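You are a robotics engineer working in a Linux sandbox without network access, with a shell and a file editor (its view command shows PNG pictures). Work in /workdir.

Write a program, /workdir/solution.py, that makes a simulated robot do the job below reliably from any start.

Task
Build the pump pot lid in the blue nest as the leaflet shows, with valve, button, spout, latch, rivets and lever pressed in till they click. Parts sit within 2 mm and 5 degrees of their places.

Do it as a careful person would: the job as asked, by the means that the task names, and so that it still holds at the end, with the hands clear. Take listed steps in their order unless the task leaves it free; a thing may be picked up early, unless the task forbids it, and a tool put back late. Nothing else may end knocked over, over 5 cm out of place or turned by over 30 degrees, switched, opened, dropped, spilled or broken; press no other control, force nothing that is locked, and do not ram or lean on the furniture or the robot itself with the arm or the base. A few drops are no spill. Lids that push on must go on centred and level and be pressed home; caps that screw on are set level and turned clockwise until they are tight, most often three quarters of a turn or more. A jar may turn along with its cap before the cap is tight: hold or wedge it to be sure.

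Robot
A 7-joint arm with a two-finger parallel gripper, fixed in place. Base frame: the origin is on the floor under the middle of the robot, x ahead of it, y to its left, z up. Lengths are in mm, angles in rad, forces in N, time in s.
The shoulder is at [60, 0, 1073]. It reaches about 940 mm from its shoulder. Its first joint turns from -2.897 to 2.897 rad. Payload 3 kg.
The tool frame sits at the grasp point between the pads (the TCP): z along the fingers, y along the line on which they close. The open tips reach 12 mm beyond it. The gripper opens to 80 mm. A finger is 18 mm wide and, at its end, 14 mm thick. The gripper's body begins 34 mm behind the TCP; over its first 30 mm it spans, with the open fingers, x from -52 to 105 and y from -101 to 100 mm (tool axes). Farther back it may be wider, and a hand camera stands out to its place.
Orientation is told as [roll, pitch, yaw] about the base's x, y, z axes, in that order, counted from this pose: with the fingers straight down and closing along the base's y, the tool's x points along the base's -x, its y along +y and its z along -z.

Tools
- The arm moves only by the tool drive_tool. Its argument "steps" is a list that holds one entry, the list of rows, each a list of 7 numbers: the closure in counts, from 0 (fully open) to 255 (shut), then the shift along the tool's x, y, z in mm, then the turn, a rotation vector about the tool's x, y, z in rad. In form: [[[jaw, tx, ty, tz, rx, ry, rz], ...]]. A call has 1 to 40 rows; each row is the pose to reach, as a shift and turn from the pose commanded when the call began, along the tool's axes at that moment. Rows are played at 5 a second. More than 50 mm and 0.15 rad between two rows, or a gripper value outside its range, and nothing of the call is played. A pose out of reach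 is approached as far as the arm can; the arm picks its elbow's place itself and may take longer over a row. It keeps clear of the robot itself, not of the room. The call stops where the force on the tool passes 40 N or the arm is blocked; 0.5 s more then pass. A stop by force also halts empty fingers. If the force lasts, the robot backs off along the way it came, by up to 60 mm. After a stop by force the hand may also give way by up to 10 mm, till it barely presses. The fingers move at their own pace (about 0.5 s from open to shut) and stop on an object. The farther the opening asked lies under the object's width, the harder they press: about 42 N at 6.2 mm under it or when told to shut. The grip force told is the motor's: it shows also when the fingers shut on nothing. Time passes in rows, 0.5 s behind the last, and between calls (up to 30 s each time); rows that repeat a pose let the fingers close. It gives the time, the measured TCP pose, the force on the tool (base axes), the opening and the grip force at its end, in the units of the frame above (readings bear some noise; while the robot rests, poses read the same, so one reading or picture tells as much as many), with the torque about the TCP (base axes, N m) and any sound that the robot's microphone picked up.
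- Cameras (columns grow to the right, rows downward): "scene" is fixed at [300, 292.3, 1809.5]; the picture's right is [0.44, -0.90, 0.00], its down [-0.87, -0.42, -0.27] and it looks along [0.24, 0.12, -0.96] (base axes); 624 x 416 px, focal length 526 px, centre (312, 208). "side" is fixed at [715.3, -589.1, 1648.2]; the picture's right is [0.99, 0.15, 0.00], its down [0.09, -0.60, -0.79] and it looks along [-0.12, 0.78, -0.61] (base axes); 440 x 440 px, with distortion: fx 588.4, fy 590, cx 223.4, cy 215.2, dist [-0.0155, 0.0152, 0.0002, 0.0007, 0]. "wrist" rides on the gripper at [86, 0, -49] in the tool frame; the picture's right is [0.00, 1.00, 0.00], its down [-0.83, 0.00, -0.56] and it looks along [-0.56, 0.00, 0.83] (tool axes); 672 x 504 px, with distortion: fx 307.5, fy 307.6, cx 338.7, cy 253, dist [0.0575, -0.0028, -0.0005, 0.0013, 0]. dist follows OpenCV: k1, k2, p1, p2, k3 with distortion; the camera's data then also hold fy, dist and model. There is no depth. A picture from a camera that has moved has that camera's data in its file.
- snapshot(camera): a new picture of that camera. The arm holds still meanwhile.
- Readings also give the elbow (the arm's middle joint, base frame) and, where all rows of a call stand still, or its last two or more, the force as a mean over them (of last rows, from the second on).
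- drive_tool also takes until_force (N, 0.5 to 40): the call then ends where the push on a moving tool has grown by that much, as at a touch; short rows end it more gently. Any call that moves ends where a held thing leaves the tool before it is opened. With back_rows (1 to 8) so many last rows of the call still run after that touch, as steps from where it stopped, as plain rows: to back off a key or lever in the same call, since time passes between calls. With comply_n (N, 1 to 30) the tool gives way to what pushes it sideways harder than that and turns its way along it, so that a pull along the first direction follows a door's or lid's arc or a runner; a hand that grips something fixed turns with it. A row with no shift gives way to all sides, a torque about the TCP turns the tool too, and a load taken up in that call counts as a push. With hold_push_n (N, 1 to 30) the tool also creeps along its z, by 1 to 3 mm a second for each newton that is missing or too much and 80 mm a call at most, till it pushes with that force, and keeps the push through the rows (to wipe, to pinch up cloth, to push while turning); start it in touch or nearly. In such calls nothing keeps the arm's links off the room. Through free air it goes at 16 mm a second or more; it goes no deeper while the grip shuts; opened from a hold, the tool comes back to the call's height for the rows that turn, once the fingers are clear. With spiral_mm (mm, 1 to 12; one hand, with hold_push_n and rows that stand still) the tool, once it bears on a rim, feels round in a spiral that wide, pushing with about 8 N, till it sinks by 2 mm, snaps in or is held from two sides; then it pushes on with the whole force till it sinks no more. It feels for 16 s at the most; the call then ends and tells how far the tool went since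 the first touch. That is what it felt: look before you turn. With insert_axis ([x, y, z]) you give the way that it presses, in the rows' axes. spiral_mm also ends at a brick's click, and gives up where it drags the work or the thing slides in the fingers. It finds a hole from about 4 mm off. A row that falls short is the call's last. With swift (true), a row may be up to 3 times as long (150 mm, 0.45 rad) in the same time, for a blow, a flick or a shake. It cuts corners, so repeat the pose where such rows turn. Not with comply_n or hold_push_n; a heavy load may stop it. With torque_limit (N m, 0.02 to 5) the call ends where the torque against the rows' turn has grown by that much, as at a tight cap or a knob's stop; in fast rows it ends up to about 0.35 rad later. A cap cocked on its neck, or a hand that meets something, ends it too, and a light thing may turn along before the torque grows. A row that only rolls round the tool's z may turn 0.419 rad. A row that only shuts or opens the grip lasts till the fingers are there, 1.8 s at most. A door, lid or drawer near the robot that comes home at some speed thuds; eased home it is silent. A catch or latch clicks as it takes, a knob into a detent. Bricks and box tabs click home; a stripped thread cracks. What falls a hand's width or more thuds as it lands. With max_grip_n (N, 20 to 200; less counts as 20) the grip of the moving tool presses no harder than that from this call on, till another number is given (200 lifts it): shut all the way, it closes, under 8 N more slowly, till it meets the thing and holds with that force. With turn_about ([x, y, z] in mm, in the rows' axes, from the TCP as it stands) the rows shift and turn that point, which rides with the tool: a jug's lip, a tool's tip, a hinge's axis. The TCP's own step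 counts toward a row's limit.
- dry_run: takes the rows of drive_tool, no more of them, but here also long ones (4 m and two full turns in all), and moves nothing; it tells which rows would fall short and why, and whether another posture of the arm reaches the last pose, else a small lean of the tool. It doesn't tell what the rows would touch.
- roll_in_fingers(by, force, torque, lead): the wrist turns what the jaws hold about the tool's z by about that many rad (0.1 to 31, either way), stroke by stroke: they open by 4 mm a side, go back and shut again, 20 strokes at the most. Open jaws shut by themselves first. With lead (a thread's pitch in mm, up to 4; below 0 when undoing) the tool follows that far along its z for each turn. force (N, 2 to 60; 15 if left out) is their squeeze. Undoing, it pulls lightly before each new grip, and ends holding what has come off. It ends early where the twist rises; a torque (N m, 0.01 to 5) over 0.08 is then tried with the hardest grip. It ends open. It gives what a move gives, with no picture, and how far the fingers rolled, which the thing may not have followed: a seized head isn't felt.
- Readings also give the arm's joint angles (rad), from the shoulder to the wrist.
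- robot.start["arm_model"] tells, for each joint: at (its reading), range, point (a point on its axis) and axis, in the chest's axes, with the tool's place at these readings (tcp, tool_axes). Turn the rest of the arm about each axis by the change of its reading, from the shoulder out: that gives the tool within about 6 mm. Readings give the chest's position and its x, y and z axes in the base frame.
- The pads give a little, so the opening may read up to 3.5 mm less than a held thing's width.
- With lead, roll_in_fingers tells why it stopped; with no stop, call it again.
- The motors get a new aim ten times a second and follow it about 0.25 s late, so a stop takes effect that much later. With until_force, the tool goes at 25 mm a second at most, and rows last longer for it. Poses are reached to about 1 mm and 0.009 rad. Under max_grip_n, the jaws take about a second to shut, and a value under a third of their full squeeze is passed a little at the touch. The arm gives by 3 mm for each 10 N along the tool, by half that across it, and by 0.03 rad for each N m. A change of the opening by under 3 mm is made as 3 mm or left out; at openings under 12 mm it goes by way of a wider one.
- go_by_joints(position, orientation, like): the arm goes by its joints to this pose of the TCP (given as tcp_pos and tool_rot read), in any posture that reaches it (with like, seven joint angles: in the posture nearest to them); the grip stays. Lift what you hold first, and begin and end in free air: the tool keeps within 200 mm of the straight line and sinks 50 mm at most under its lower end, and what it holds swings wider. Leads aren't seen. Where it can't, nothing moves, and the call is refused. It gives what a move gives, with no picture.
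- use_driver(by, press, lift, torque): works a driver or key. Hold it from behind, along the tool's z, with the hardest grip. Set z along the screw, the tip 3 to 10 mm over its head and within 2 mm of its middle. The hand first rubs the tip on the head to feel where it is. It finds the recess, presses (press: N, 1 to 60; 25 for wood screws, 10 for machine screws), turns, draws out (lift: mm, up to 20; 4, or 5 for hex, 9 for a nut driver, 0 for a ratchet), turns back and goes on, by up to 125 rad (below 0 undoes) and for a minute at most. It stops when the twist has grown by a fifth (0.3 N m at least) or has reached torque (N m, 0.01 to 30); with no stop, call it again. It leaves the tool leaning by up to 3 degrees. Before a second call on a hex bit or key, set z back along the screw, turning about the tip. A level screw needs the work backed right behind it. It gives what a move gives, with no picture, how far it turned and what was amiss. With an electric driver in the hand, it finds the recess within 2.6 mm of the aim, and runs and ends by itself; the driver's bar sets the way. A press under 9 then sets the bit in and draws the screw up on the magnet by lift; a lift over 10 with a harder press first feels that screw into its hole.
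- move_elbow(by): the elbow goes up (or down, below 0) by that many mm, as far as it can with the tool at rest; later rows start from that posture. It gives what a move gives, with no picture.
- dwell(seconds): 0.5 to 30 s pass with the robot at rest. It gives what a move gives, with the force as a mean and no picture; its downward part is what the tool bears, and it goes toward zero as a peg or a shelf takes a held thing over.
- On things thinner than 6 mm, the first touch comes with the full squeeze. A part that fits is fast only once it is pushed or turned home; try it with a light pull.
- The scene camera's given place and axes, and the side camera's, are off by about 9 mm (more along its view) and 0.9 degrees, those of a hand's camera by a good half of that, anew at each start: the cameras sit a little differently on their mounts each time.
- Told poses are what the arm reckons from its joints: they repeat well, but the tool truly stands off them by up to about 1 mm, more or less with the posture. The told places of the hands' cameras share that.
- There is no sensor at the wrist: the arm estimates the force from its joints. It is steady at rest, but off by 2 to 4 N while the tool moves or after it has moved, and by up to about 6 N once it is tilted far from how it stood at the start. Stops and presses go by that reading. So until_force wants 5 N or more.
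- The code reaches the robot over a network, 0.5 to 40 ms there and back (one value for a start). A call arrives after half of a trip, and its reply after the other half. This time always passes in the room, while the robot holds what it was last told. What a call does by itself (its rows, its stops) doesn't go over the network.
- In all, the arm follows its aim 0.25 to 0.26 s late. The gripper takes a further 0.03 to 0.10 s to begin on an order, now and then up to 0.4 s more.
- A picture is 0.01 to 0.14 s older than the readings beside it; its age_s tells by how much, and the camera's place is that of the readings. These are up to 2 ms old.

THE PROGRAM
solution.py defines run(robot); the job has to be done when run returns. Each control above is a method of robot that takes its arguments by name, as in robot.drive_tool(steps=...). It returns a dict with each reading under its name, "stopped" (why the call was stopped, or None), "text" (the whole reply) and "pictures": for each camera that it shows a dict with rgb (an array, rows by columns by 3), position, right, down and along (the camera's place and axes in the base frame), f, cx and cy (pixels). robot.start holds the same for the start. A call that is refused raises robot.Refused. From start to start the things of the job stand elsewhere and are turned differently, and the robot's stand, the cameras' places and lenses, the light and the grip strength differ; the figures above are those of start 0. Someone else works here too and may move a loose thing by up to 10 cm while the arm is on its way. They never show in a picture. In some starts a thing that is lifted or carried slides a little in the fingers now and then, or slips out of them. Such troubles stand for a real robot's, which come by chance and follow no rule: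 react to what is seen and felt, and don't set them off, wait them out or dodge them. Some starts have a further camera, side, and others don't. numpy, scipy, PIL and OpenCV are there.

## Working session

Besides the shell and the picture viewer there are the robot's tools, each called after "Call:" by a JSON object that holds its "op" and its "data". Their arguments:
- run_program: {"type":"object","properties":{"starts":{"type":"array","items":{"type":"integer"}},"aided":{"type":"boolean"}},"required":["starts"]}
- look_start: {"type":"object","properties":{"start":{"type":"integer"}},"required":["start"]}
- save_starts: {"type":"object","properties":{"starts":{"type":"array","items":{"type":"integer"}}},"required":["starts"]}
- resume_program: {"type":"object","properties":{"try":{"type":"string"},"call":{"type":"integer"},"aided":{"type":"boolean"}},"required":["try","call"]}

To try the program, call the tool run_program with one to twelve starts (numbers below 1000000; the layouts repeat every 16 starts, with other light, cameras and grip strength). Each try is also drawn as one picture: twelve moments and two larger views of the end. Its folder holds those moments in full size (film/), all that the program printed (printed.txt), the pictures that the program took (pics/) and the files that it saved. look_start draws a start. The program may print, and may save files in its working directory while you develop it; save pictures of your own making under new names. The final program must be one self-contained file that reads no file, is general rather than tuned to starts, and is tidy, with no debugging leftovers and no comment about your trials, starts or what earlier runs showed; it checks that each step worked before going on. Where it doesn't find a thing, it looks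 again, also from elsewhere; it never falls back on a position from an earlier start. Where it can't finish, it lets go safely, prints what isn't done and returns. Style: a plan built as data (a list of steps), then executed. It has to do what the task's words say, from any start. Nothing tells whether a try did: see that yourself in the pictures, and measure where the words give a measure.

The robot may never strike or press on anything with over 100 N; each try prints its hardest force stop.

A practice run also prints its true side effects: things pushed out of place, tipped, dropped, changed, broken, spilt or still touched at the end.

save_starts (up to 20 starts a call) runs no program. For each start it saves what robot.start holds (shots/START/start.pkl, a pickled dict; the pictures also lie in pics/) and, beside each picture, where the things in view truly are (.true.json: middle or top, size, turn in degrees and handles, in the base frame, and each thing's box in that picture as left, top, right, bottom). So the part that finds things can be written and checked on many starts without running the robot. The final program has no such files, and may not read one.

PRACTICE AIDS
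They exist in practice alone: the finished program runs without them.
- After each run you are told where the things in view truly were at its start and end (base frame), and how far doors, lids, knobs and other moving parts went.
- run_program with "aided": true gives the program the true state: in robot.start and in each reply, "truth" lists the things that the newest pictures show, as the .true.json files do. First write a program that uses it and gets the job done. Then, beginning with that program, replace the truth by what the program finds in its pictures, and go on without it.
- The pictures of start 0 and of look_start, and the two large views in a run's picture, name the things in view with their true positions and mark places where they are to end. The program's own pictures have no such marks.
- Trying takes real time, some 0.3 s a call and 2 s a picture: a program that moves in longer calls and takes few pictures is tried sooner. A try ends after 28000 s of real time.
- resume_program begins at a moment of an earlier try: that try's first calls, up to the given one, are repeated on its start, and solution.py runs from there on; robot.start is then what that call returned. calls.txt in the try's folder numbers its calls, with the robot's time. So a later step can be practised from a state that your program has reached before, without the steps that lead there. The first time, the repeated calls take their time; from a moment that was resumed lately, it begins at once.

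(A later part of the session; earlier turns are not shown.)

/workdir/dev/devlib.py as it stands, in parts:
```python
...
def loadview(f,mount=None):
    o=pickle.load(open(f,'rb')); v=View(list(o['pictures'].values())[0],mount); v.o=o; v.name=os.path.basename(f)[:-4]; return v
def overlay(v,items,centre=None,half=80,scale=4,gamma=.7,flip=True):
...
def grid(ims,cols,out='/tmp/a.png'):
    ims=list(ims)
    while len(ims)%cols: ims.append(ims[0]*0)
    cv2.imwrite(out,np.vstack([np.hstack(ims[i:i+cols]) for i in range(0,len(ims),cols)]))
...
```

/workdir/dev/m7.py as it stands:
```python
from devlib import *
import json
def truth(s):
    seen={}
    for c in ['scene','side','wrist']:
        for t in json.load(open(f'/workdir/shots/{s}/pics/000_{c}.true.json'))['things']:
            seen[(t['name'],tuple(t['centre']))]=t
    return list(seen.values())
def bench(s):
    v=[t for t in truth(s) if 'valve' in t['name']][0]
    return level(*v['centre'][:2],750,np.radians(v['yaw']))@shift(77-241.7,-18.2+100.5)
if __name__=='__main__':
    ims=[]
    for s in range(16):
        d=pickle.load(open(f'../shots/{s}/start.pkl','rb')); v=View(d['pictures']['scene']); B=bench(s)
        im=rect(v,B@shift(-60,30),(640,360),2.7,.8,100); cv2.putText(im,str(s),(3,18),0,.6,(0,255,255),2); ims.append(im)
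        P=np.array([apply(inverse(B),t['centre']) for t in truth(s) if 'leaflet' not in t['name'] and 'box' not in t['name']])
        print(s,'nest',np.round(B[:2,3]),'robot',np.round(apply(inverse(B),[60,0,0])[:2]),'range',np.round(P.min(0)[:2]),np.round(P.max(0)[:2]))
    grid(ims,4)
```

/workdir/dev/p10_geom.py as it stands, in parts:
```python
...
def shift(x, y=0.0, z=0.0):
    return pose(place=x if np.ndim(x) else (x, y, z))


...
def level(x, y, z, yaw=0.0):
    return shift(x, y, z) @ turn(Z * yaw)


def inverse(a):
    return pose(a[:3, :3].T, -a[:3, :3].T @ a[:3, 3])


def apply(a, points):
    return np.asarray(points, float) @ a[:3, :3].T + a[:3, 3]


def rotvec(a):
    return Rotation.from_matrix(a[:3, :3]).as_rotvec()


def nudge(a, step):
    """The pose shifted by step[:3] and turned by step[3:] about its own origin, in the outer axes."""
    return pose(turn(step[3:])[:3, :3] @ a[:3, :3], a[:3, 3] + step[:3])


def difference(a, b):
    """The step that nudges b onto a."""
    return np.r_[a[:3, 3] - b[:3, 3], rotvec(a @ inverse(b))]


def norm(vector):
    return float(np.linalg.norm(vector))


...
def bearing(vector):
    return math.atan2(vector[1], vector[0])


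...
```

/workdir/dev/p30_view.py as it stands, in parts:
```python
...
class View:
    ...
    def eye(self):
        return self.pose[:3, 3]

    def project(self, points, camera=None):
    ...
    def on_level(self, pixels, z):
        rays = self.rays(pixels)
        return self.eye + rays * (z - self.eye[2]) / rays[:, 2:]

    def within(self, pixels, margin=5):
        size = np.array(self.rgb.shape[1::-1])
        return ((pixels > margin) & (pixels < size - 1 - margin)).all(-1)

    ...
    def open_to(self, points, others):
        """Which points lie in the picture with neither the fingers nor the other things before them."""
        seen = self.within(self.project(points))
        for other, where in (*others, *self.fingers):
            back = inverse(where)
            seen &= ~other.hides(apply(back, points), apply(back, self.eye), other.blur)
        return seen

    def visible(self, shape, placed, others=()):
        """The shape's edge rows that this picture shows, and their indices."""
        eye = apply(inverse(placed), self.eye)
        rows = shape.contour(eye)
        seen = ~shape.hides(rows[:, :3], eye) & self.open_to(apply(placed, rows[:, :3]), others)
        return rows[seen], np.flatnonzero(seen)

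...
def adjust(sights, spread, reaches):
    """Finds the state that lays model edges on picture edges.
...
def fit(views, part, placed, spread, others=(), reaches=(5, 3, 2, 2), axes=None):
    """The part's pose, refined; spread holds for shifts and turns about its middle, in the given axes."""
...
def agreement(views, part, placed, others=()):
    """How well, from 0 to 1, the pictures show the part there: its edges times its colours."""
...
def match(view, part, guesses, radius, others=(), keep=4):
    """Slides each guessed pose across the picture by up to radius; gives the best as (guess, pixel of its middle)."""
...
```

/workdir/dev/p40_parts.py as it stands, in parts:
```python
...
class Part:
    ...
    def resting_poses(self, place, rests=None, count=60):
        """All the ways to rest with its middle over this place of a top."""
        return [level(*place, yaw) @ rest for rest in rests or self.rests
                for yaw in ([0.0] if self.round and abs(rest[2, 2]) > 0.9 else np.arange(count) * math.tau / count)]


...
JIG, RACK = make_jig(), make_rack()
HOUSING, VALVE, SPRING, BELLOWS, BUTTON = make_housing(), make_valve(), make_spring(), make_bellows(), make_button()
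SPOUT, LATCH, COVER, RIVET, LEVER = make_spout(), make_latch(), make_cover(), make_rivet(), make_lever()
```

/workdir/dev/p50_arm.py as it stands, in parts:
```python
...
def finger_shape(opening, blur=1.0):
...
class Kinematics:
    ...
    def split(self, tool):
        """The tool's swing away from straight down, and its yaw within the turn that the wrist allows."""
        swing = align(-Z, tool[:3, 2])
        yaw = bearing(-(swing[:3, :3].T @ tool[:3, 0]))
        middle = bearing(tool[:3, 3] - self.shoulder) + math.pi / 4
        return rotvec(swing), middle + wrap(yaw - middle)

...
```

View /tmp/a.png

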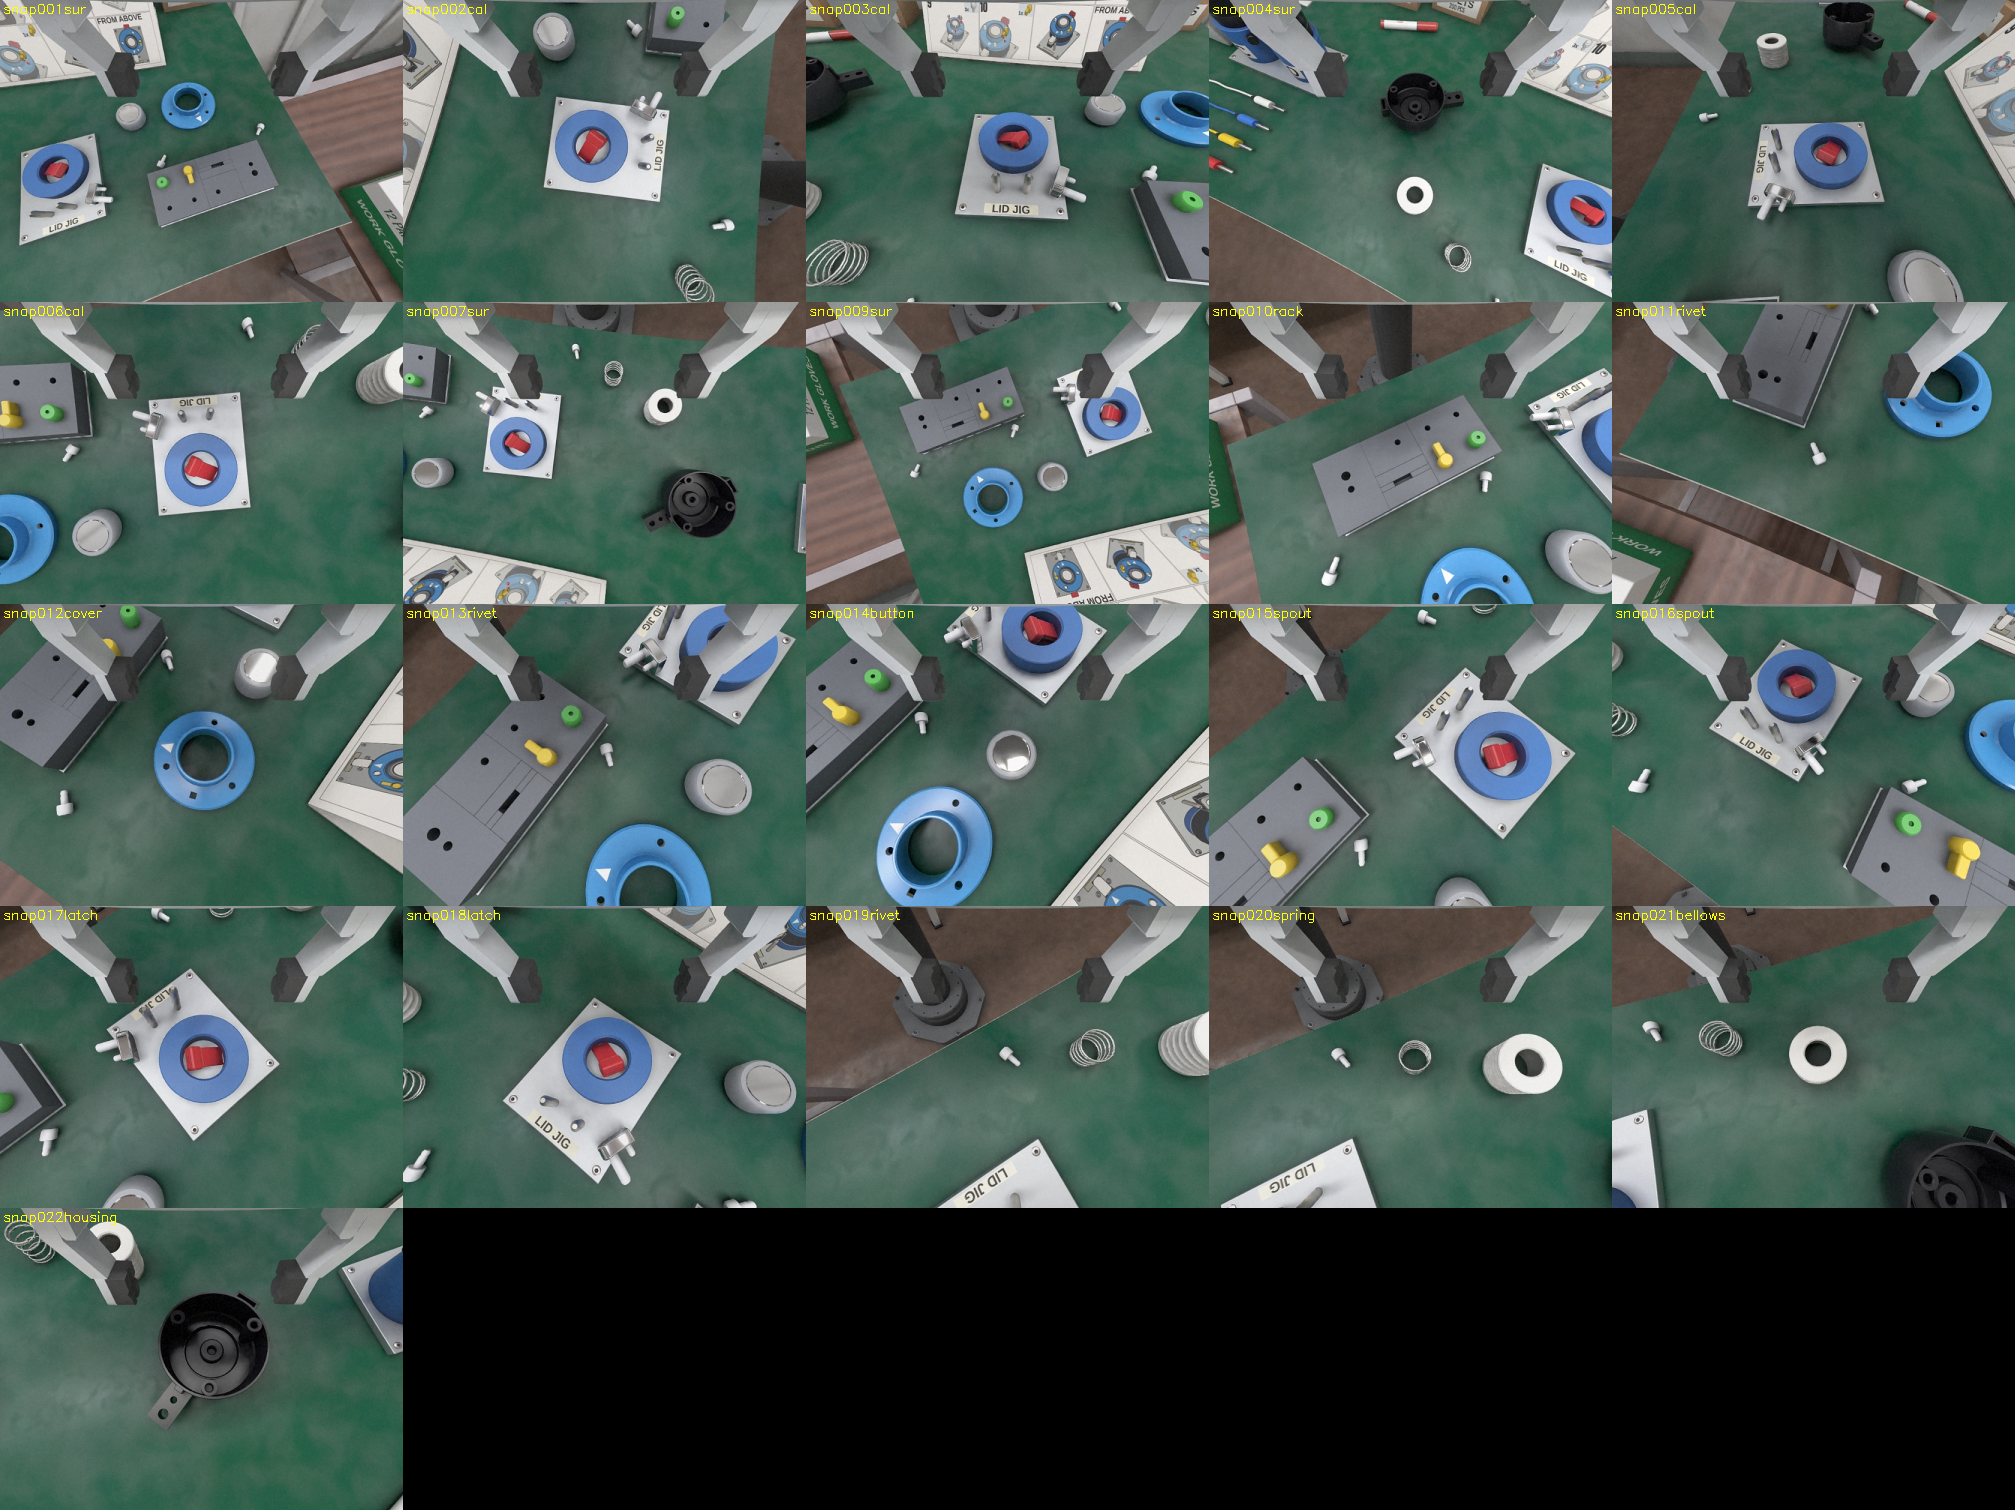

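```bash
cd /workdir/dev; cat > data.py <<'E'
from devlib import *
from m7 import bench
import time,sys
def folder(s): return f'/workdir/runs/{"006" if s<8 else "007"}_start{s}'
def load(s):
    vs=[]
    for f in sorted(glob.glob(folder(s)+'/snap*.pkl')):
        v=loadview(f); v.at=v.o['at']; v.tag=v.name[7:]
        if v.tag!='scene': v.fingers=[(finger_shape(80),v.at)]
        vs.append(v)
    return vs
NAMES=dict(housing=HOUSING,spring=SPRING,bellows=BELLOWS,cover=COVER,valve=VALVE,button=BUTTON,spout=SPOUT,latch=LATCH,rivet=RIVET,lever=LEVER)
def truths(s):
    out=[]
    for t in pickle.load(open(folder(s)+'/truth.pkl','rb')):
        n=t['name'].split()[-1]
        if n in NAMES: out.append((NAMES[n],np.array(t['centre'],float),t))
    return out
E
cat >> p30_view.py <<'E'


def slid(view, part, guess, pixel):
    """The guess, shifted level till its middle appears at this pixel."""
    middle = apply(guess, part.middle)
    return shift(view.on_level(pixel, middle[2])[0] - middle) @ guess
E
cat > c1.py <<'E'
from data import *
def calibrate(views, jig, rack, mount, reaches):
    def unpack(s):
        j=nudge(jig,s[6:12]); r=nudge(nudge(rack,np.r_[s[12:15],0,0,s[15]]),np.r_[0,0,s[8],s[9],s[10],0])
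        return mount@nudge(np.eye(4),s[:6]), j, r
    def sights(s):
        m,j,r=unpack(s)
        return [(v,v.told@m,p.shape,w,()) for v in views for p,w in ((JIG,j),(RACK,r))]
    out=unpack(adjust(sights,[6,6,6,.01,.01,.01,10,10,10,.003,.003,.05,10,10,2,.05],reaches))
    for v in views: v.pose=v.told@out[0]
    return out
for s in range(16):
    t=time.time(); vs=load(s); J=vs[0].o['J']; cal=[v for v in vs if v.tag=='cal']
    A=[];b=[]; ag=[]
    for v in cal:
        g,px=match(v,JIG,[J],35,keep=1)[0]
        T=fit([v],JIG,slid(v,JIG,g,px),[10,10,10,.01,.01,.05],reaches=(6,4,2,2)); ag.append(agreement([v],JIG,T))
        A.append(np.c_[np.eye(3),-v.told[:3,:3]]); b.append(T[:3,3])
    x=np.linalg.lstsq(np.vstack(A+[np.c_[np.zeros((3,3)),np.eye(3)*.1]]),np.r_[np.concatenate(b),0,0,0],rcond=None)[0]
    mount=shift(x[3:]); jig=level(*x[:3],bearing(T[:3,0])); rack=jig@shift(241.7,-100.5)
    mount,jig,_=calibrate(cal,jig,rack@shift(5000,0,0),mount,(5,3,2))
    rack=jig@shift(241.7,-100.5)
    use=[v for v in vs if v.tag in('cal','sur','rack')]
    mount,jig,rack=calibrate(use,jig,rack,mount,(4,3,2,2))
    for v in vs: v.pose=v.told@mount
    print(s,np.round(ag,2),'mount',np.round(mount[:3,3],1),np.round(rotvec(mount),4),'jig',np.round(difference(jig,bench(s)),3),'rack',np.round(apply(inverse(jig),rack[:3,3]),1),round(time.time()-t,1))
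    d=np.array([difference(fit([v],JIG,jig,[2,2,2,.002,.002,.01],reaches=(2,2)),jig)[:3] for v in vs[1:] if v.tag!='scene' and len(v.visible(JIG.shape,jig)[0])>200])
    print('     single-view rms',np.round(np.sqrt((d**2).mean(0)),2),'max',np.round(abs(d).max(0),2))
    pickle.dump((mount,jig,rack),open(f'cal{s}.pkl','wb'))
E
python c1.py
```

```text
0 [0.96 0.88 0.93 0.98] mount [ 3.2 -0.3 -8.6] [0.0092 0.0041 0.0036] jig [-1.056e+00 -1.461e+00 -1.360e-01  1.000e-03  0.000e+00 -1.000e-03] rack [ 2.417e+02 -1.002e+02 -1.000e-01] 1.2
     single-view rms [0.14 0.14 0.27] max [0.26 0.24 0.48]
1 [0.95 0.84 0.87 0.92] mount [-1.7 -1.  -2. ] [ 0.0016  0.0003 -0.0058] jig [-2.69e+00  7.13e-01  2.76e-01  1.00e-03 -2.00e-03  3.00e-03] rack [ 242.  -100.2   -0.4] 1.7
     single-view rms [0.16 0.31 0.28] max [0.25 0.5  0.67]
2 [0.92 0.75 0.92 0.92] mount [  3.4  -0.3 -11.8] [-0.0097  0.0014  0.0045] jig [-1.389  0.381 -1.05   0.    -0.003  0.002] rack [ 242.2 -100.2   -0.4] 0.8
     single-view rms [0.16 0.28 0.31] max [0.31 0.52 0.59]
3 [0.97 0.86 0.92 0.98] mount [-0.5  0.4 -1. ] [ 0.005   0.0049 -0.0103] jig [ 0.911 -0.608  0.474 -0.    -0.002 -0.001] rack [ 2.42e+02 -1.00e+02 -2.00e-01] 1.0
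     single-view rms [0.12 0.23 0.23] max [0.23 0.45 0.39]
4 [0.98 0.88 0.86 0.98] mount [-2.  -0.8  3.3] [0.0047 0.0032 0.0046] jig [-1.020e+00 -1.078e+00  2.000e-03  1.000e-03 -2.000e-03  1.000e-03] rack [ 2.419e+02 -1.002e+02 -2.000e-01] 0.8
     single-view rms [0.09 0.17 0.17] max [0.16 0.31 0.3 ]
5 [0.96 0.87 0.91 0.95] mount [  2.6   5.4 -11. ] [ 0.0098 -0.0031 -0.0062] jig [ 0.044 -0.769 -0.047  0.002 -0.002  0.001] rack [ 241.8 -100.2   -0.3] 0.7
     single-view rms [0.18 0.23 0.41] max [0.3  0.38 0.85]
6 [0.97 0.89 0.91 0.98] mount [-2.9 -2.6 -0.4] [ 0.0083 -0.0068  0.0072] jig [ 0.997 -0.518 -0.546  0.    -0.002 -0.001] rack [ 2.42e+02 -9.99e+01 -1.00e-01] 0.9
     single-view rms [0.14 0.17 0.25] max [0.23 0.41 0.55]
7 [0.96 0.92 0.92 0.94] mount [-4.7  5.8  1.2] [ 0.0016 -0.0031 -0.0015] jig [-0.52  -0.74   0.154  0.001 -0.    -0.002] rack [ 2.417e+02 -9.990e+01  1.000e-01] 0.7
     single-view rms [0.34 0.23 0.47] max [0.73 0.48 0.7 ]
8 [0.9  0.8  0.78 0.91] mount [ 3.8 -3.8  5.2] [-0.0013 -0.0095 -0.0031] jig [-2.003e+00  5.970e-01 -9.700e-01 -2.000e-03 -1.000e-03  1.000e-03] rack [ 241.9 -100.    -0.7] 0.8
     single-view rms [0.33 0.22 0.33] max [0.65 0.44 0.78]
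9 [0.98 0.88 0.89 0.96] mount [1.  1.3 7.3] [ 0.0034  0.0054 -0.0098] jig [-0.847  0.545  0.789  0.002  0.002  0.   ] rack [ 2.416e+02 -1.001e+02  2.000e-01] 0.7
     single-view rms [0.22 0.2  0.48] max [0.51 0.51 0.75]
10 [0.98 0.9  0.85 0.98] mount [ 2.3 -2.   6.6] [-0.0001  0.0014  0.0114] jig [-7.98e-01  1.05e+00  1.43e-01  0.00e+00 -2.00e-03 -1.00e-03] rack [ 242.1 -100.2   -0.3] 0.7
     single-view rms [0.16 0.3  0.16] max [0.3  0.6  0.31]
11 [0.98 0.86 0.89 0.96] mount [ 3.6 -2.3 -1.5] [ 0.0002 -0.002  -0.0029] jig [-1.875e+00  7.730e-01 -2.600e-01 -1.000e-03 -0.000e+00  1.000e-03] rack [ 241.8 -100.3   -0.4] 0.7
     single-view rms [0.14 0.21 0.25] max [0.31 0.46 0.51]
12 [0.98 0.87 0.91 0.97] mount [-2.2 -2.8 -2.3] [-0.0041  0.002   0.0001] jig [-0.822  0.24  -0.221 -0.001 -0.002 -0.   ] rack [241.9 -99.9  -0.3] 0.8
     single-view rms [0.1  0.11 0.22] max [0.19 0.19 0.59]
13 [0.95 0.87 0.87 0.94] mount [-1.2  0.9  7.2] [-0.0039  0.0056 -0.0006] jig [-0.202 -0.543  0.223 -0.002  0.     0.002] rack [ 242.3 -100.1   -0.4] 1.0
     single-view rms [0.28 0.36 0.4 ] max [0.58 0.68 0.59]
14 [0.97 0.88 0.92 0.93] mount [-0.3  7.4 -4.4] [ 0.0021 -0.0041 -0.0028] jig [-0.689 -0.345 -0.137  0.002 -0.002  0.001] rack [ 2.419e+02 -1.003e+02 -1.000e-01] 0.7
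     single-view rms [0.25 0.33 0.32] max [0.41 0.63 0.59]
15 [0.98 0.85 0.88 0.98] mount [5.  4.2 6.2] [-0.0022  0.0006 -0.0044] jig [-0.339 -0.506 -0.448 -0.    -0.005  0.001] rack [ 2.425e+02 -1.001e+02  1.000e-01] 0.7
     single-view rms [0.22 0.25 0.53] max [0.39 0.55 0.89]
```

```bash
cd /workdir/dev; cat >> data.py <<'E'
np.set_printoptions(suppress=True,linewidth=200)
def loadcal(s):
    vs=[v for v in load(s) if v.tag!='scene']; mount,jig,rack=pickle.load(open(f'/workdir/dev/cal{s}.pkl','rb'))
    for v in vs: v.pose=v.told@mount
    jig=level(*jig[:3,3],bearing(jig[:3,0])); rack=level(*rack[:3,3],bearing(rack[:3,0]))
    return vs,jig,rack
def nearest_views(vs,c,n):
    ok=[v for v in vs if v.open_to(c[None],())[0] and v.within(v.project(c),30)]
    return sorted(ok,key=lambda v:norm(v.eye-c)+.3*norm(v.project(c)-v.centre))[:n]
E
cat > g1.py <<'E'
from data import *
from multiprocessing import Pool
def one(s):
    vs,jig,rack=loadcal(s); fixed=[(JIG.shape,jig),(RACK.shape,rack)]; out=[]; ims=[]; txt=[]
    for part,c,t in truths(s):
        near=nearest_views(vs,c,4); v=near[0]
        z=jig[2,3]+round((t['foot_top_z'][0]-750)/8)*8
        if part is VALVE: gs=[rack@shift(-77.2,18.2,30.2)]
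        elif part is LEVER: gs=[rack@shift(-33.1,24.2,30.2)]
        else: gs=part.resting_poses((c[0],c[1],z))
        res=[]
        for g,px in match(v,part,gs,8,fixed,keep=5):
            T=fit(near,part,slid(v,part,g,px),[5,5,1.,.03,.03,.2],fixed); res.append((agreement(near,part,T,fixed),T))
        res.sort(key=lambda r:-r[0]); T=res[0][1]; out.append((part.name,T))
        k=int(np.argmax([r[2,:3]@T[2,:3] for r in part.rests]))
        txt.append(f'{part.name[:5]} r{k} {res[0][0]:.2f}/{res[1][0] if len(res)>1 else 0:.2f} dz{apply(T,part.skin)[:,2].min()-z:.1f}')
        h=int(part.radius*307/norm(v.eye-c)*1.15)+4
        ims.append(cv2.resize(overlay(v,[(part.shape,T,fixed)],v.project(apply(T,part.middle)),h,250/(2*h)),(250,250)))
    pickle.dump(out,open(f'gt{s}.pkl','wb'))
    return ' | '.join(txt),ims
if __name__=='__main__':
    R=Pool(2).map(one,range(16))
    for s,r in enumerate(R): print(s,r[0])
    pickle.dump([r[1] for r in R],open('/tmp/ims.pkl','wb'))
    grid([im for r in R[:4] for im in r[1]],8)
E
export OMP_NUM_THREADS=1; time python g1.py
```

```text
multiprocessing.pool.RemoteTraceback: 
"""
Traceback (most recent call last):
  File "/workdir/dev/g1.py", line 14, in one
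    res.sort(key=lambda r:-r[0]); T=res[0][1]; out.append((part.name,T))
                                    ~~~^^^
IndexError: list index out of range
"""

The above exception was the direct cause of the following exception:

Traceback (most recent call last):
  File "/workdir/dev/g1.py", line 22, in <module>
    R=Pool(2).map(one,range(16))
IndexError: list index out of range

real	0m6.301s
user	0m10.084s
sys	0m1.614s
```

View /tmp/a.png

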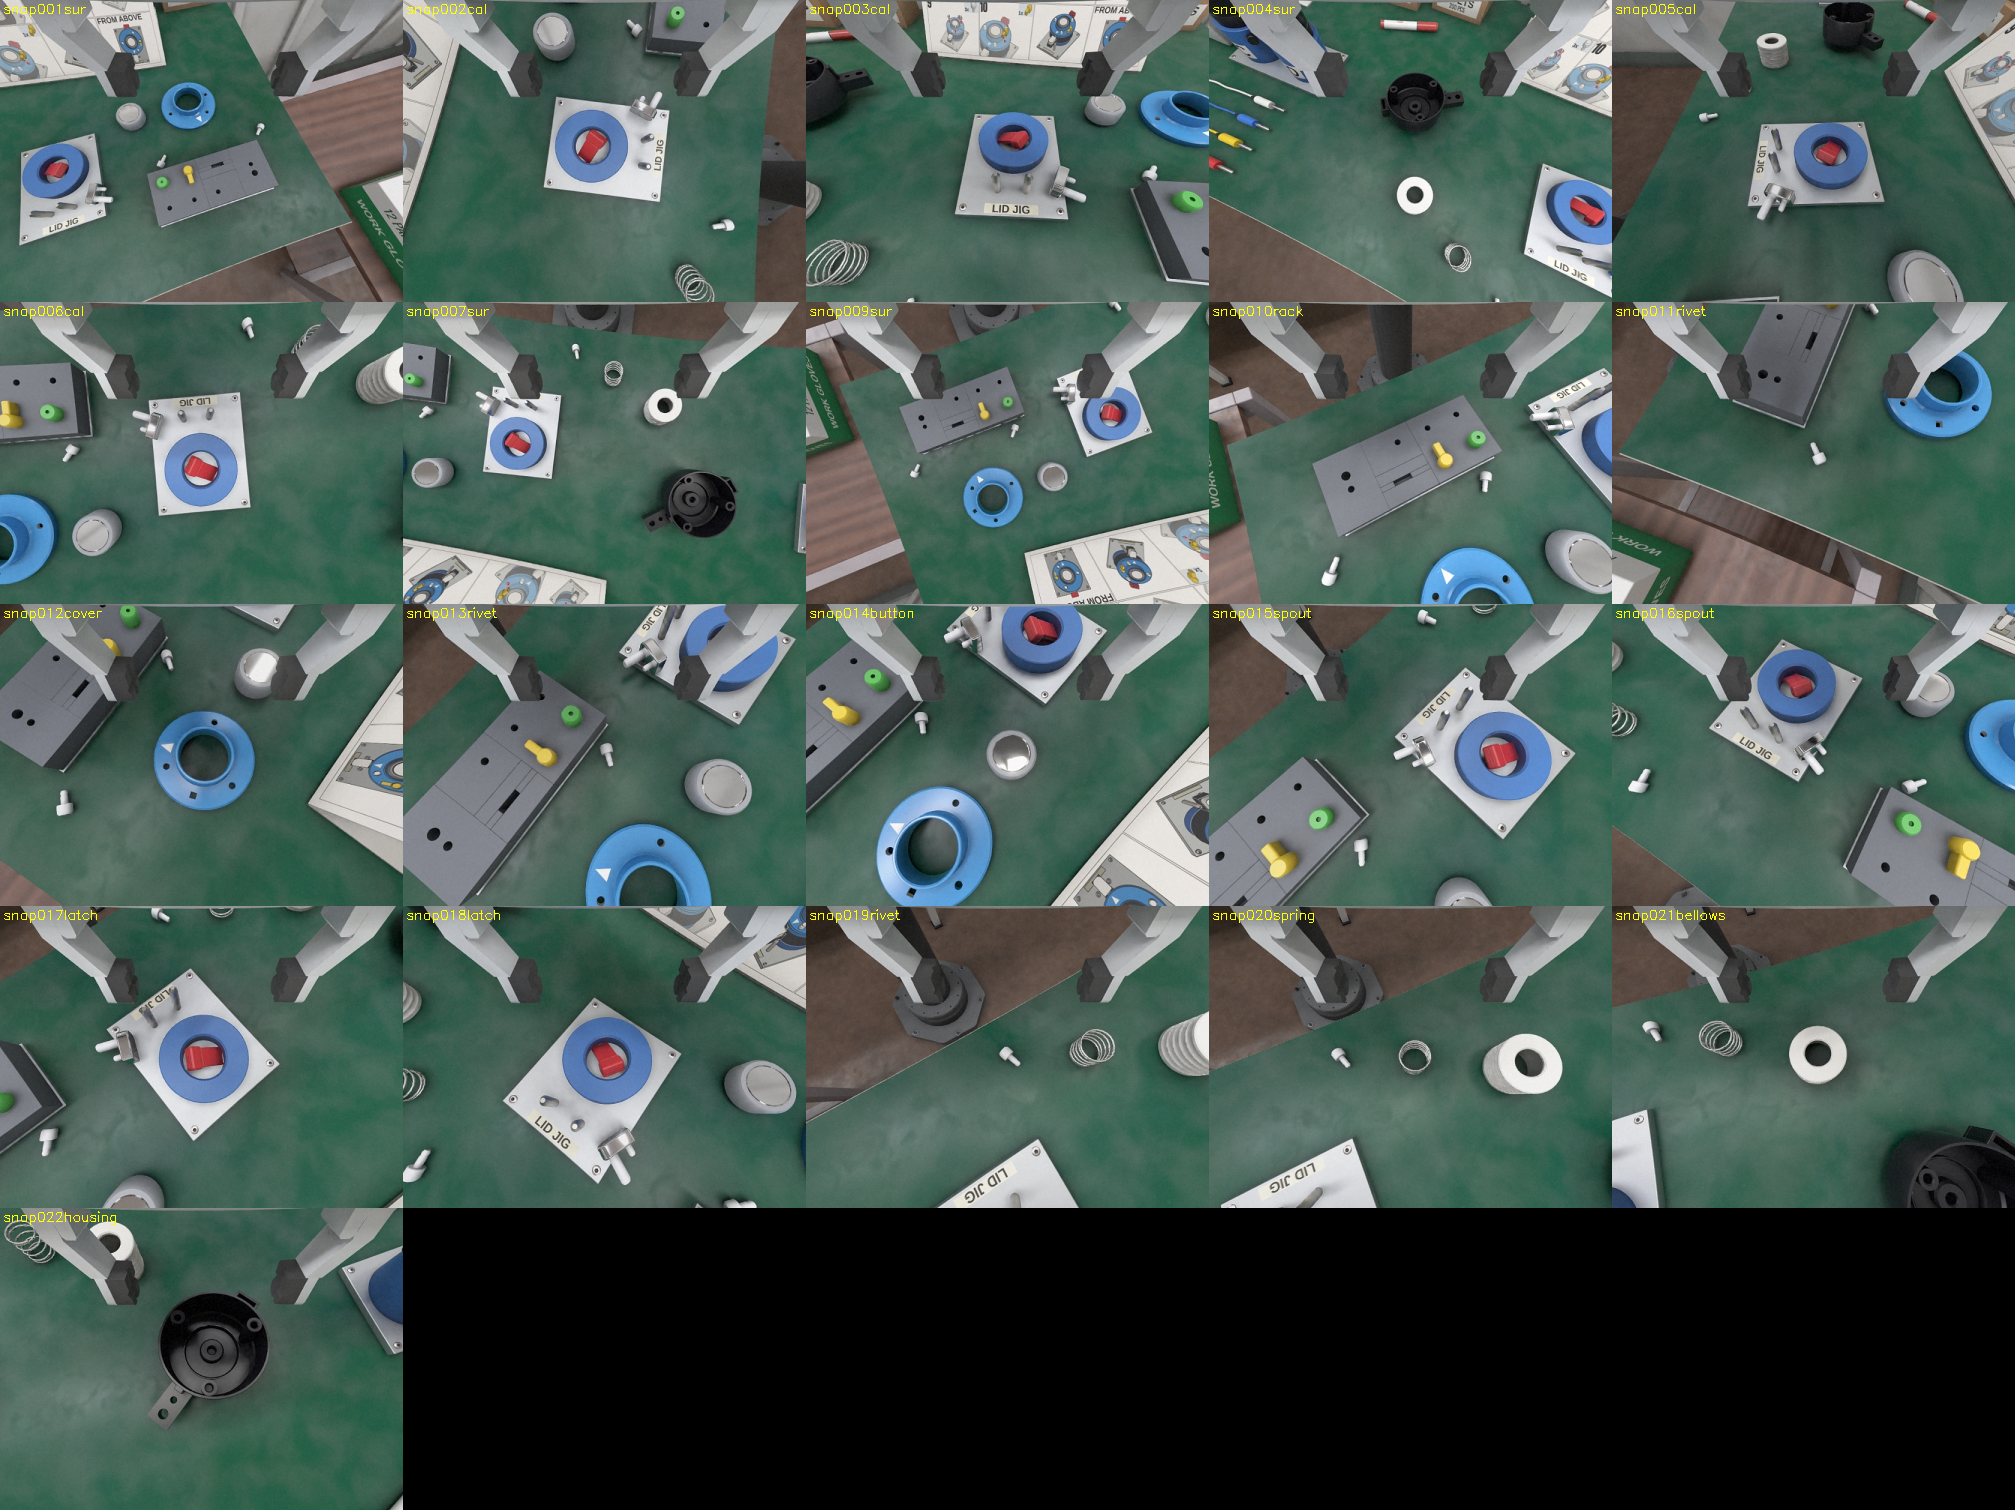

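```bash
cd /workdir/dev; rm /tmp/a.png; python - <<'E'
s=open('g1.py').read()
s=s.replace("near=nearest_views(vs,c,4); v=near[0]","near=[v for v in nearest_views(vs,c,9) if v.open_to(c[None]+[0,0,8],fixed)[0]][:4]; v=near[0]")
open('g1.py','w').write(s)
E
export OMP_NUM_THREADS=1; time python g1.py
```

```text
multiprocessing.pool.RemoteTraceback: 
"""
Traceback (most recent call last):
  File "/workdir/dev/g1.py", line 14, in one
    res.sort(key=lambda r:-r[0]); T=res[0][1]; out.append((part.name,T))
                                    ~~~^^^
IndexError: list index out of range
"""

The above exception was the direct cause of the following exception:

Traceback (most recent call last):
  File "/workdir/dev/g1.py", line 22, in <module>
    R=Pool(2).map(one,range(16))
IndexError: list index out of range

real	0m6.133s
user	0m10.595s
sys	0m0.734s
```

View /tmp/a.png

```text
The path /tmp/a.png does not exist. Please provide a valid path.
```

```bash
cd /workdir/dev; sed -i "s/        res.sort(key=lambda r:-r\[0\]); T=res/        if not res: print('none',s,part.name,v.name,c,z); continue\n&/" g1.py; export OMP_NUM_THREADS=1; time python g1.py
```

```text
none 0 spring snap018spring [359. 443. 766.] 749.8637909933723
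none 1 spring snap018spring [191. 631. 766.] 750.275971354217
none 4 spring snap021spring [181. 550. 766.] 750.0023197884778
none 5 spring snap019spring [160. 668. 766.] 749.9528870135192
none 10 spring snap020spring [144. 706. 766.] 750.1433242024646
none 11 spring snap019spring [368. 737. 766.] 749.7401672094861
none 12 spring snap017spring [416. 461. 766.] 749.7793304572532
none 13 spring snap016spring [510. -26. 766.] 750.2230994067594
none 2 spring snap020spring [331. 533. 766.] 748.9497357254833
none 3 spring snap017spring [360. 322. 766.] 750.4742151812549
none 6 spring snap019spring [184. 549. 766.] 749.4538576368864
none 7 spring snap020spring [398. 653. 766.] 750.1540069359559
none 8 spring snap018spring [246. 526. 766.] 749.0296371118578
none 9 spring snap021spring [ 73. 667. 766.] 750.7890915752199
none 14 spring snap014spring [400. 436. 766.] 749.8625122200103
none 15 spring snap018spring [391. 587. 766.] 749.5520693085011
0 housi r0 0.77/0.36 dz-0.5 | bello r0 0.82/0.18 dz-0.3 | cover r0 0.76/0.54 dz-0.4 | valve r0 0.80/0.00 dz4.2 | butto r2 0.78/0.75 dz3.6 | spout r1 0.77/0.29 dz0.0 | latch r0 0.71/0.51 dz0.1 | rivet r0 0.87/0.87 dz-0.4 | rivet r0 0.82/0.76 dz0.4 | rivet r0 0.84/0.84 dz0.3 | lever r1 0.79/0.00 dz-2.6
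1 housi r0 0.60/0.34 dz-0.1 | bello r0 0.77/0.15 dz-0.7 | cover r0 0.66/0.49 dz-1.2 | valve r0 0.78/0.00 dz4.0 | butto r2 0.72/0.68 dz3.5 | spout r1 0.74/0.31 dz-1.4 | latch r0 0.64/0.53 dz-0.6 | rivet r0 0.78/0.78 dz-1.0 | rivet r0 0.78/0.78 dz0.1 | rivet r0 0.82/0.82 dz-0.2 | lever r1 0.72/0.00 dz-3.3
2 housi r0 0.73/0.35 dz0.7 | bello r0 0.86/0.18 dz-0.4 | cover r0 0.82/0.55 dz-0.5 | valve r0 0.79/0.00 dz4.1 | butto r0 0.81/0.80 dz0.0 | spout r1 0.78/0.38 dz0.1 | latch r1 0.55/0.52 dz3.3 | rivet r0 0.83/0.83 dz-0.2 | rivet r0 0.84/0.84 dz0.1 | rivet r0 0.83/0.83 dz-0.2 | lever r1 0.80/0.00 dz-3.0
3 housi r0 0.74/0.33 dz-0.1 | bello r0 0.86/0.16 dz0.0 | cover r0 0.82/0.54 dz0.1 | valve r0 0.83/0.00 dz4.2 | butto r2 0.79/0.77 dz3.8 | spout r1 0.87/0.30 dz-0.1 | latch r0 0.74/0.48 dz0.1 | rivet r0 0.82/0.82 dz0.4 | rivet r0 0.82/0.82 dz0.0 | rivet r0 0.82/0.82 dz0.5 | lever r1 0.75/0.00 dz-2.7
4 housi r0 0.69/0.30 dz-0.3 | bello r0 0.73/0.15 dz-0.0 | cover r0 0.83/0.56 dz-0.4 | valve r0 0.76/0.00 dz4.4 | butto r2 0.78/0.76 dz3.6 | spout r1 0.76/0.47 dz0.2 | latch r0 0.66/0.50 dz-0.4 | rivet r0 0.86/0.86 dz0.5 | rivet r0 0.65/0.42 dz-0.4 | rivet r0 0.84/0.84 dz0.3 | lever r0 0.78/0.00 dz-3.0
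5 housi r0 0.69/0.39 dz-0.5 | bello r0 0.79/0.23 dz-0.5 | cover r0 0.73/0.55 dz-0.5 | valve r0 0.77/0.00 dz4.3 | butto r2 0.74/0.71 dz3.1 | spout r1 0.85/0.44 dz0.1 | latch r0 0.78/0.60 dz-0.6 | rivet r0 0.84/0.84 dz0.7 | rivet r0 0.80/0.80 dz0.1 | rivet r0 0.79/0.79 dz0.1 | lever r0 0.77/0.00 dz-3.1
6 housi r0 0.74/0.39 dz-0.3 | bello r0 0.75/0.19 dz-0.3 | cover r0 0.79/0.54 dz-0.7 | valve r0 0.77/0.00 dz4.3 | butto r2 0.74/0.71 dz3.1 | spout r1 0.75/0.57 dz-0.8 | latch r0 0.76/0.53 dz-0.5 | rivet r0 0.83/0.83 dz-0.1 | rivet r0 0.83/0.82 dz-0.2 | rivet r0 0.78/0.78 dz0.3 | lever r0 0.77/0.00 dz-2.5
7 housi r0 0.76/0.36 dz-0.4 | bello r0 0.76/0.14 dz-0.6 | cover r0 0.83/0.54 dz-0.3 | valve r0 0.79/0.00 dz4.5 | butto r0 0.79/0.68 dz-0.1 | spout r1 0.86/0.26 dz-0.2 | latch r0 0.80/0.58 dz-1.1 | rivet r0 0.66/0.64 dz0.0 | rivet r0 0.87/0.87 dz0.4 | rivet r0 0.77/0.77 dz-0.1 | lever r0 0.77/0.00 dz-2.4
8 housi r0 0.58/0.29 dz-1.2 | bello r0 0.67/0.12 dz-0.5 | cover r0 0.69/0.46 dz-1.0 | valve r0 0.68/0.00 dz3.8 | butto r0 0.65/0.63 dz-0.6 | spout r1 0.71/0.57 dz-0.0 | latch r0 0.73/0.58 dz-0.1 | rivet r0 0.75/0.75 dz0.5 | rivet r0 0.46/0.31 dz-0.4 | rivet r0 0.74/0.74 dz0.2 | lever r0 0.71/0.00 dz-2.8
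9 housi r0 0.79/0.38 dz-0.3 | bello r0 0.81/0.19 dz-0.5 | cover r0 0.83/0.53 dz-0.7 | valve r0 0.74/0.00 dz4.3 | butto r2 0.83/0.78 dz3.7 | spout r1 0.85/0.21 dz-0.8 | latch r0 0.77/0.50 dz-0.5 | rivet r0 0.85/0.85 dz-0.1 | rivet r0 0.80/0.80 dz0.6 | rivet r0 0.87/0.87 dz0.0 | lever r1 0.75/0.00 dz-3.9
10 housi r0 0.73/0.34 dz-0.1 | bello r0 0.82/0.21 dz-0.1 | cover r0 0.77/0.53 dz-0.5 | valve r0 0.75/0.00 dz4.3 | butto r2 0.77/0.74 dz3.9 | spout r1 0.84/0.52 dz-0.0 | latch r0 0.77/0.55 dz-0.1 | rivet r0 0.82/0.82 dz1.0 | rivet r0 0.80/0.80 dz-0.1 | rivet r0 0.82/0.82 dz0.1 | lever r0 0.74/0.00 dz-2.3
11 housi r0 0.71/0.31 dz-0.4 | bello r0 0.80/0.14 dz-0.5 | cover r0 0.83/0.54 dz-0.5 | valve r0 0.76/0.00 dz4.3 | butto r0 0.72/0.69 dz-0.0 | spout r1 0.72/0.39 dz-0.3 | latch r0 0.74/0.56 dz0.3 | rivet r0 0.83/0.83 dz-0.1 | rivet r0 0.83/0.83 dz0.1 | rivet r0 0.81/0.81 dz0.3 | lever r1 0.77/0.00 dz-2.9
12 housi r0 0.71/0.32 dz0.1 | bello r0 0.82/0.26 dz-0.3 | cover r0 0.75/0.54 dz-0.2 | valve r0 0.81/0.00 dz4.6 | butto r2 0.71/0.70 dz4.0 | spout r1 0.77/0.38 dz-0.3 | latch r0 0.74/0.56 dz0.3 | rivet r0 0.83/0.83 dz0.3 | rivet r0 0.83/0.38 dz0.0 | rivet r0 0.81/0.33 dz0.2 | lever r1 0.79/0.00 dz-2.2
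13 housi r0 0.61/0.31 dz0.3 | bello r0 0.84/0.20 dz-0.4 | cover r0 0.70/0.52 dz-0.1 | valve r0 0.69/0.00 dz4.6 | butto r2 0.65/0.65 dz3.0 | spout r3 0.52/0.41 dz-0.9 | latch r0 0.70/0.53 dz0.5 | rivet r0 0.66/0.66 dz-1.1 | rivet r0 0.80/0.80 dz1.5 | rivet r0 0.83/0.50 dz1.3 | lever r1 0.74/0.00 dz-2.7
14 housi r0 0.71/0.37 dz-0.0 | bello r0 0.78/0.18 dz-0.0 | cover r0 0.79/0.54 dz-0.2 | valve r0 0.78/0.00 dz4.1 | butto r2 0.71/0.67 dz3.5 | spout r1 0.84/0.51 dz-0.1 | latch r0 0.72/0.50 dz0.4 | rivet r0 0.85/0.85 dz0.4 | rivet r0 0.57/0.32 dz-0.3 | rivet r0 0.84/0.84 dz0.3 | lever r1 0.79/0.00 dz-2.3
15 housi r0 0.77/0.33 dz0.4 | bello r0 0.78/0.13 dz-0.1 | cover r0 0.78/0.52 dz-0.1 | valve r0 0.68/0.00 dz4.6 | butto r0 0.73/0.72 dz0.2 | spout r1 0.74/0.27 dz0.8 | latch r0 0.75/0.47 dz-0.2 | rivet r0 0.87/0.87 dz0.4 | rivet r0 0.67/0.64 dz0.6 | rivet r0 0.80/0.47 dz-0.2 | lever r1 0.76/0.00 dz-2.3
real	0m57.013s
user	1m51.051s
sys	0m1.157s
```

```bash
cd /workdir/dev; cat > /tmp/x.py <<'E'
import sys; sys.path.insert(0,'/workdir/dev')
from data import *
ims=[]
def crop(v,c,r,size=250):
    h=int(r*307/norm(v.eye-c))+2
    return cv2.resize(overlay(v,[],v.project(c),h,size/(2*h)),(size,size))
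for s,name,n in ((0,'spring',4),(3,'button',4),(2,'latch',8),(13,'spout',8),(8,'rivet',4),(15,'rivet',4)):
    vs,jig,rack=loadcal(s)
    c=max([c for p,c,t in truths(s) if p.name==name],key=lambda c:c[2])
    near=nearest_views(vs,c,9)
    ims+=[crop(v,c,{'spring':28,'button':36,'rivet':22}.get(name,30)) for v in near[:n]]
grid(ims,8)
E
python /tmp/x.py
```

```text
(no output)
```

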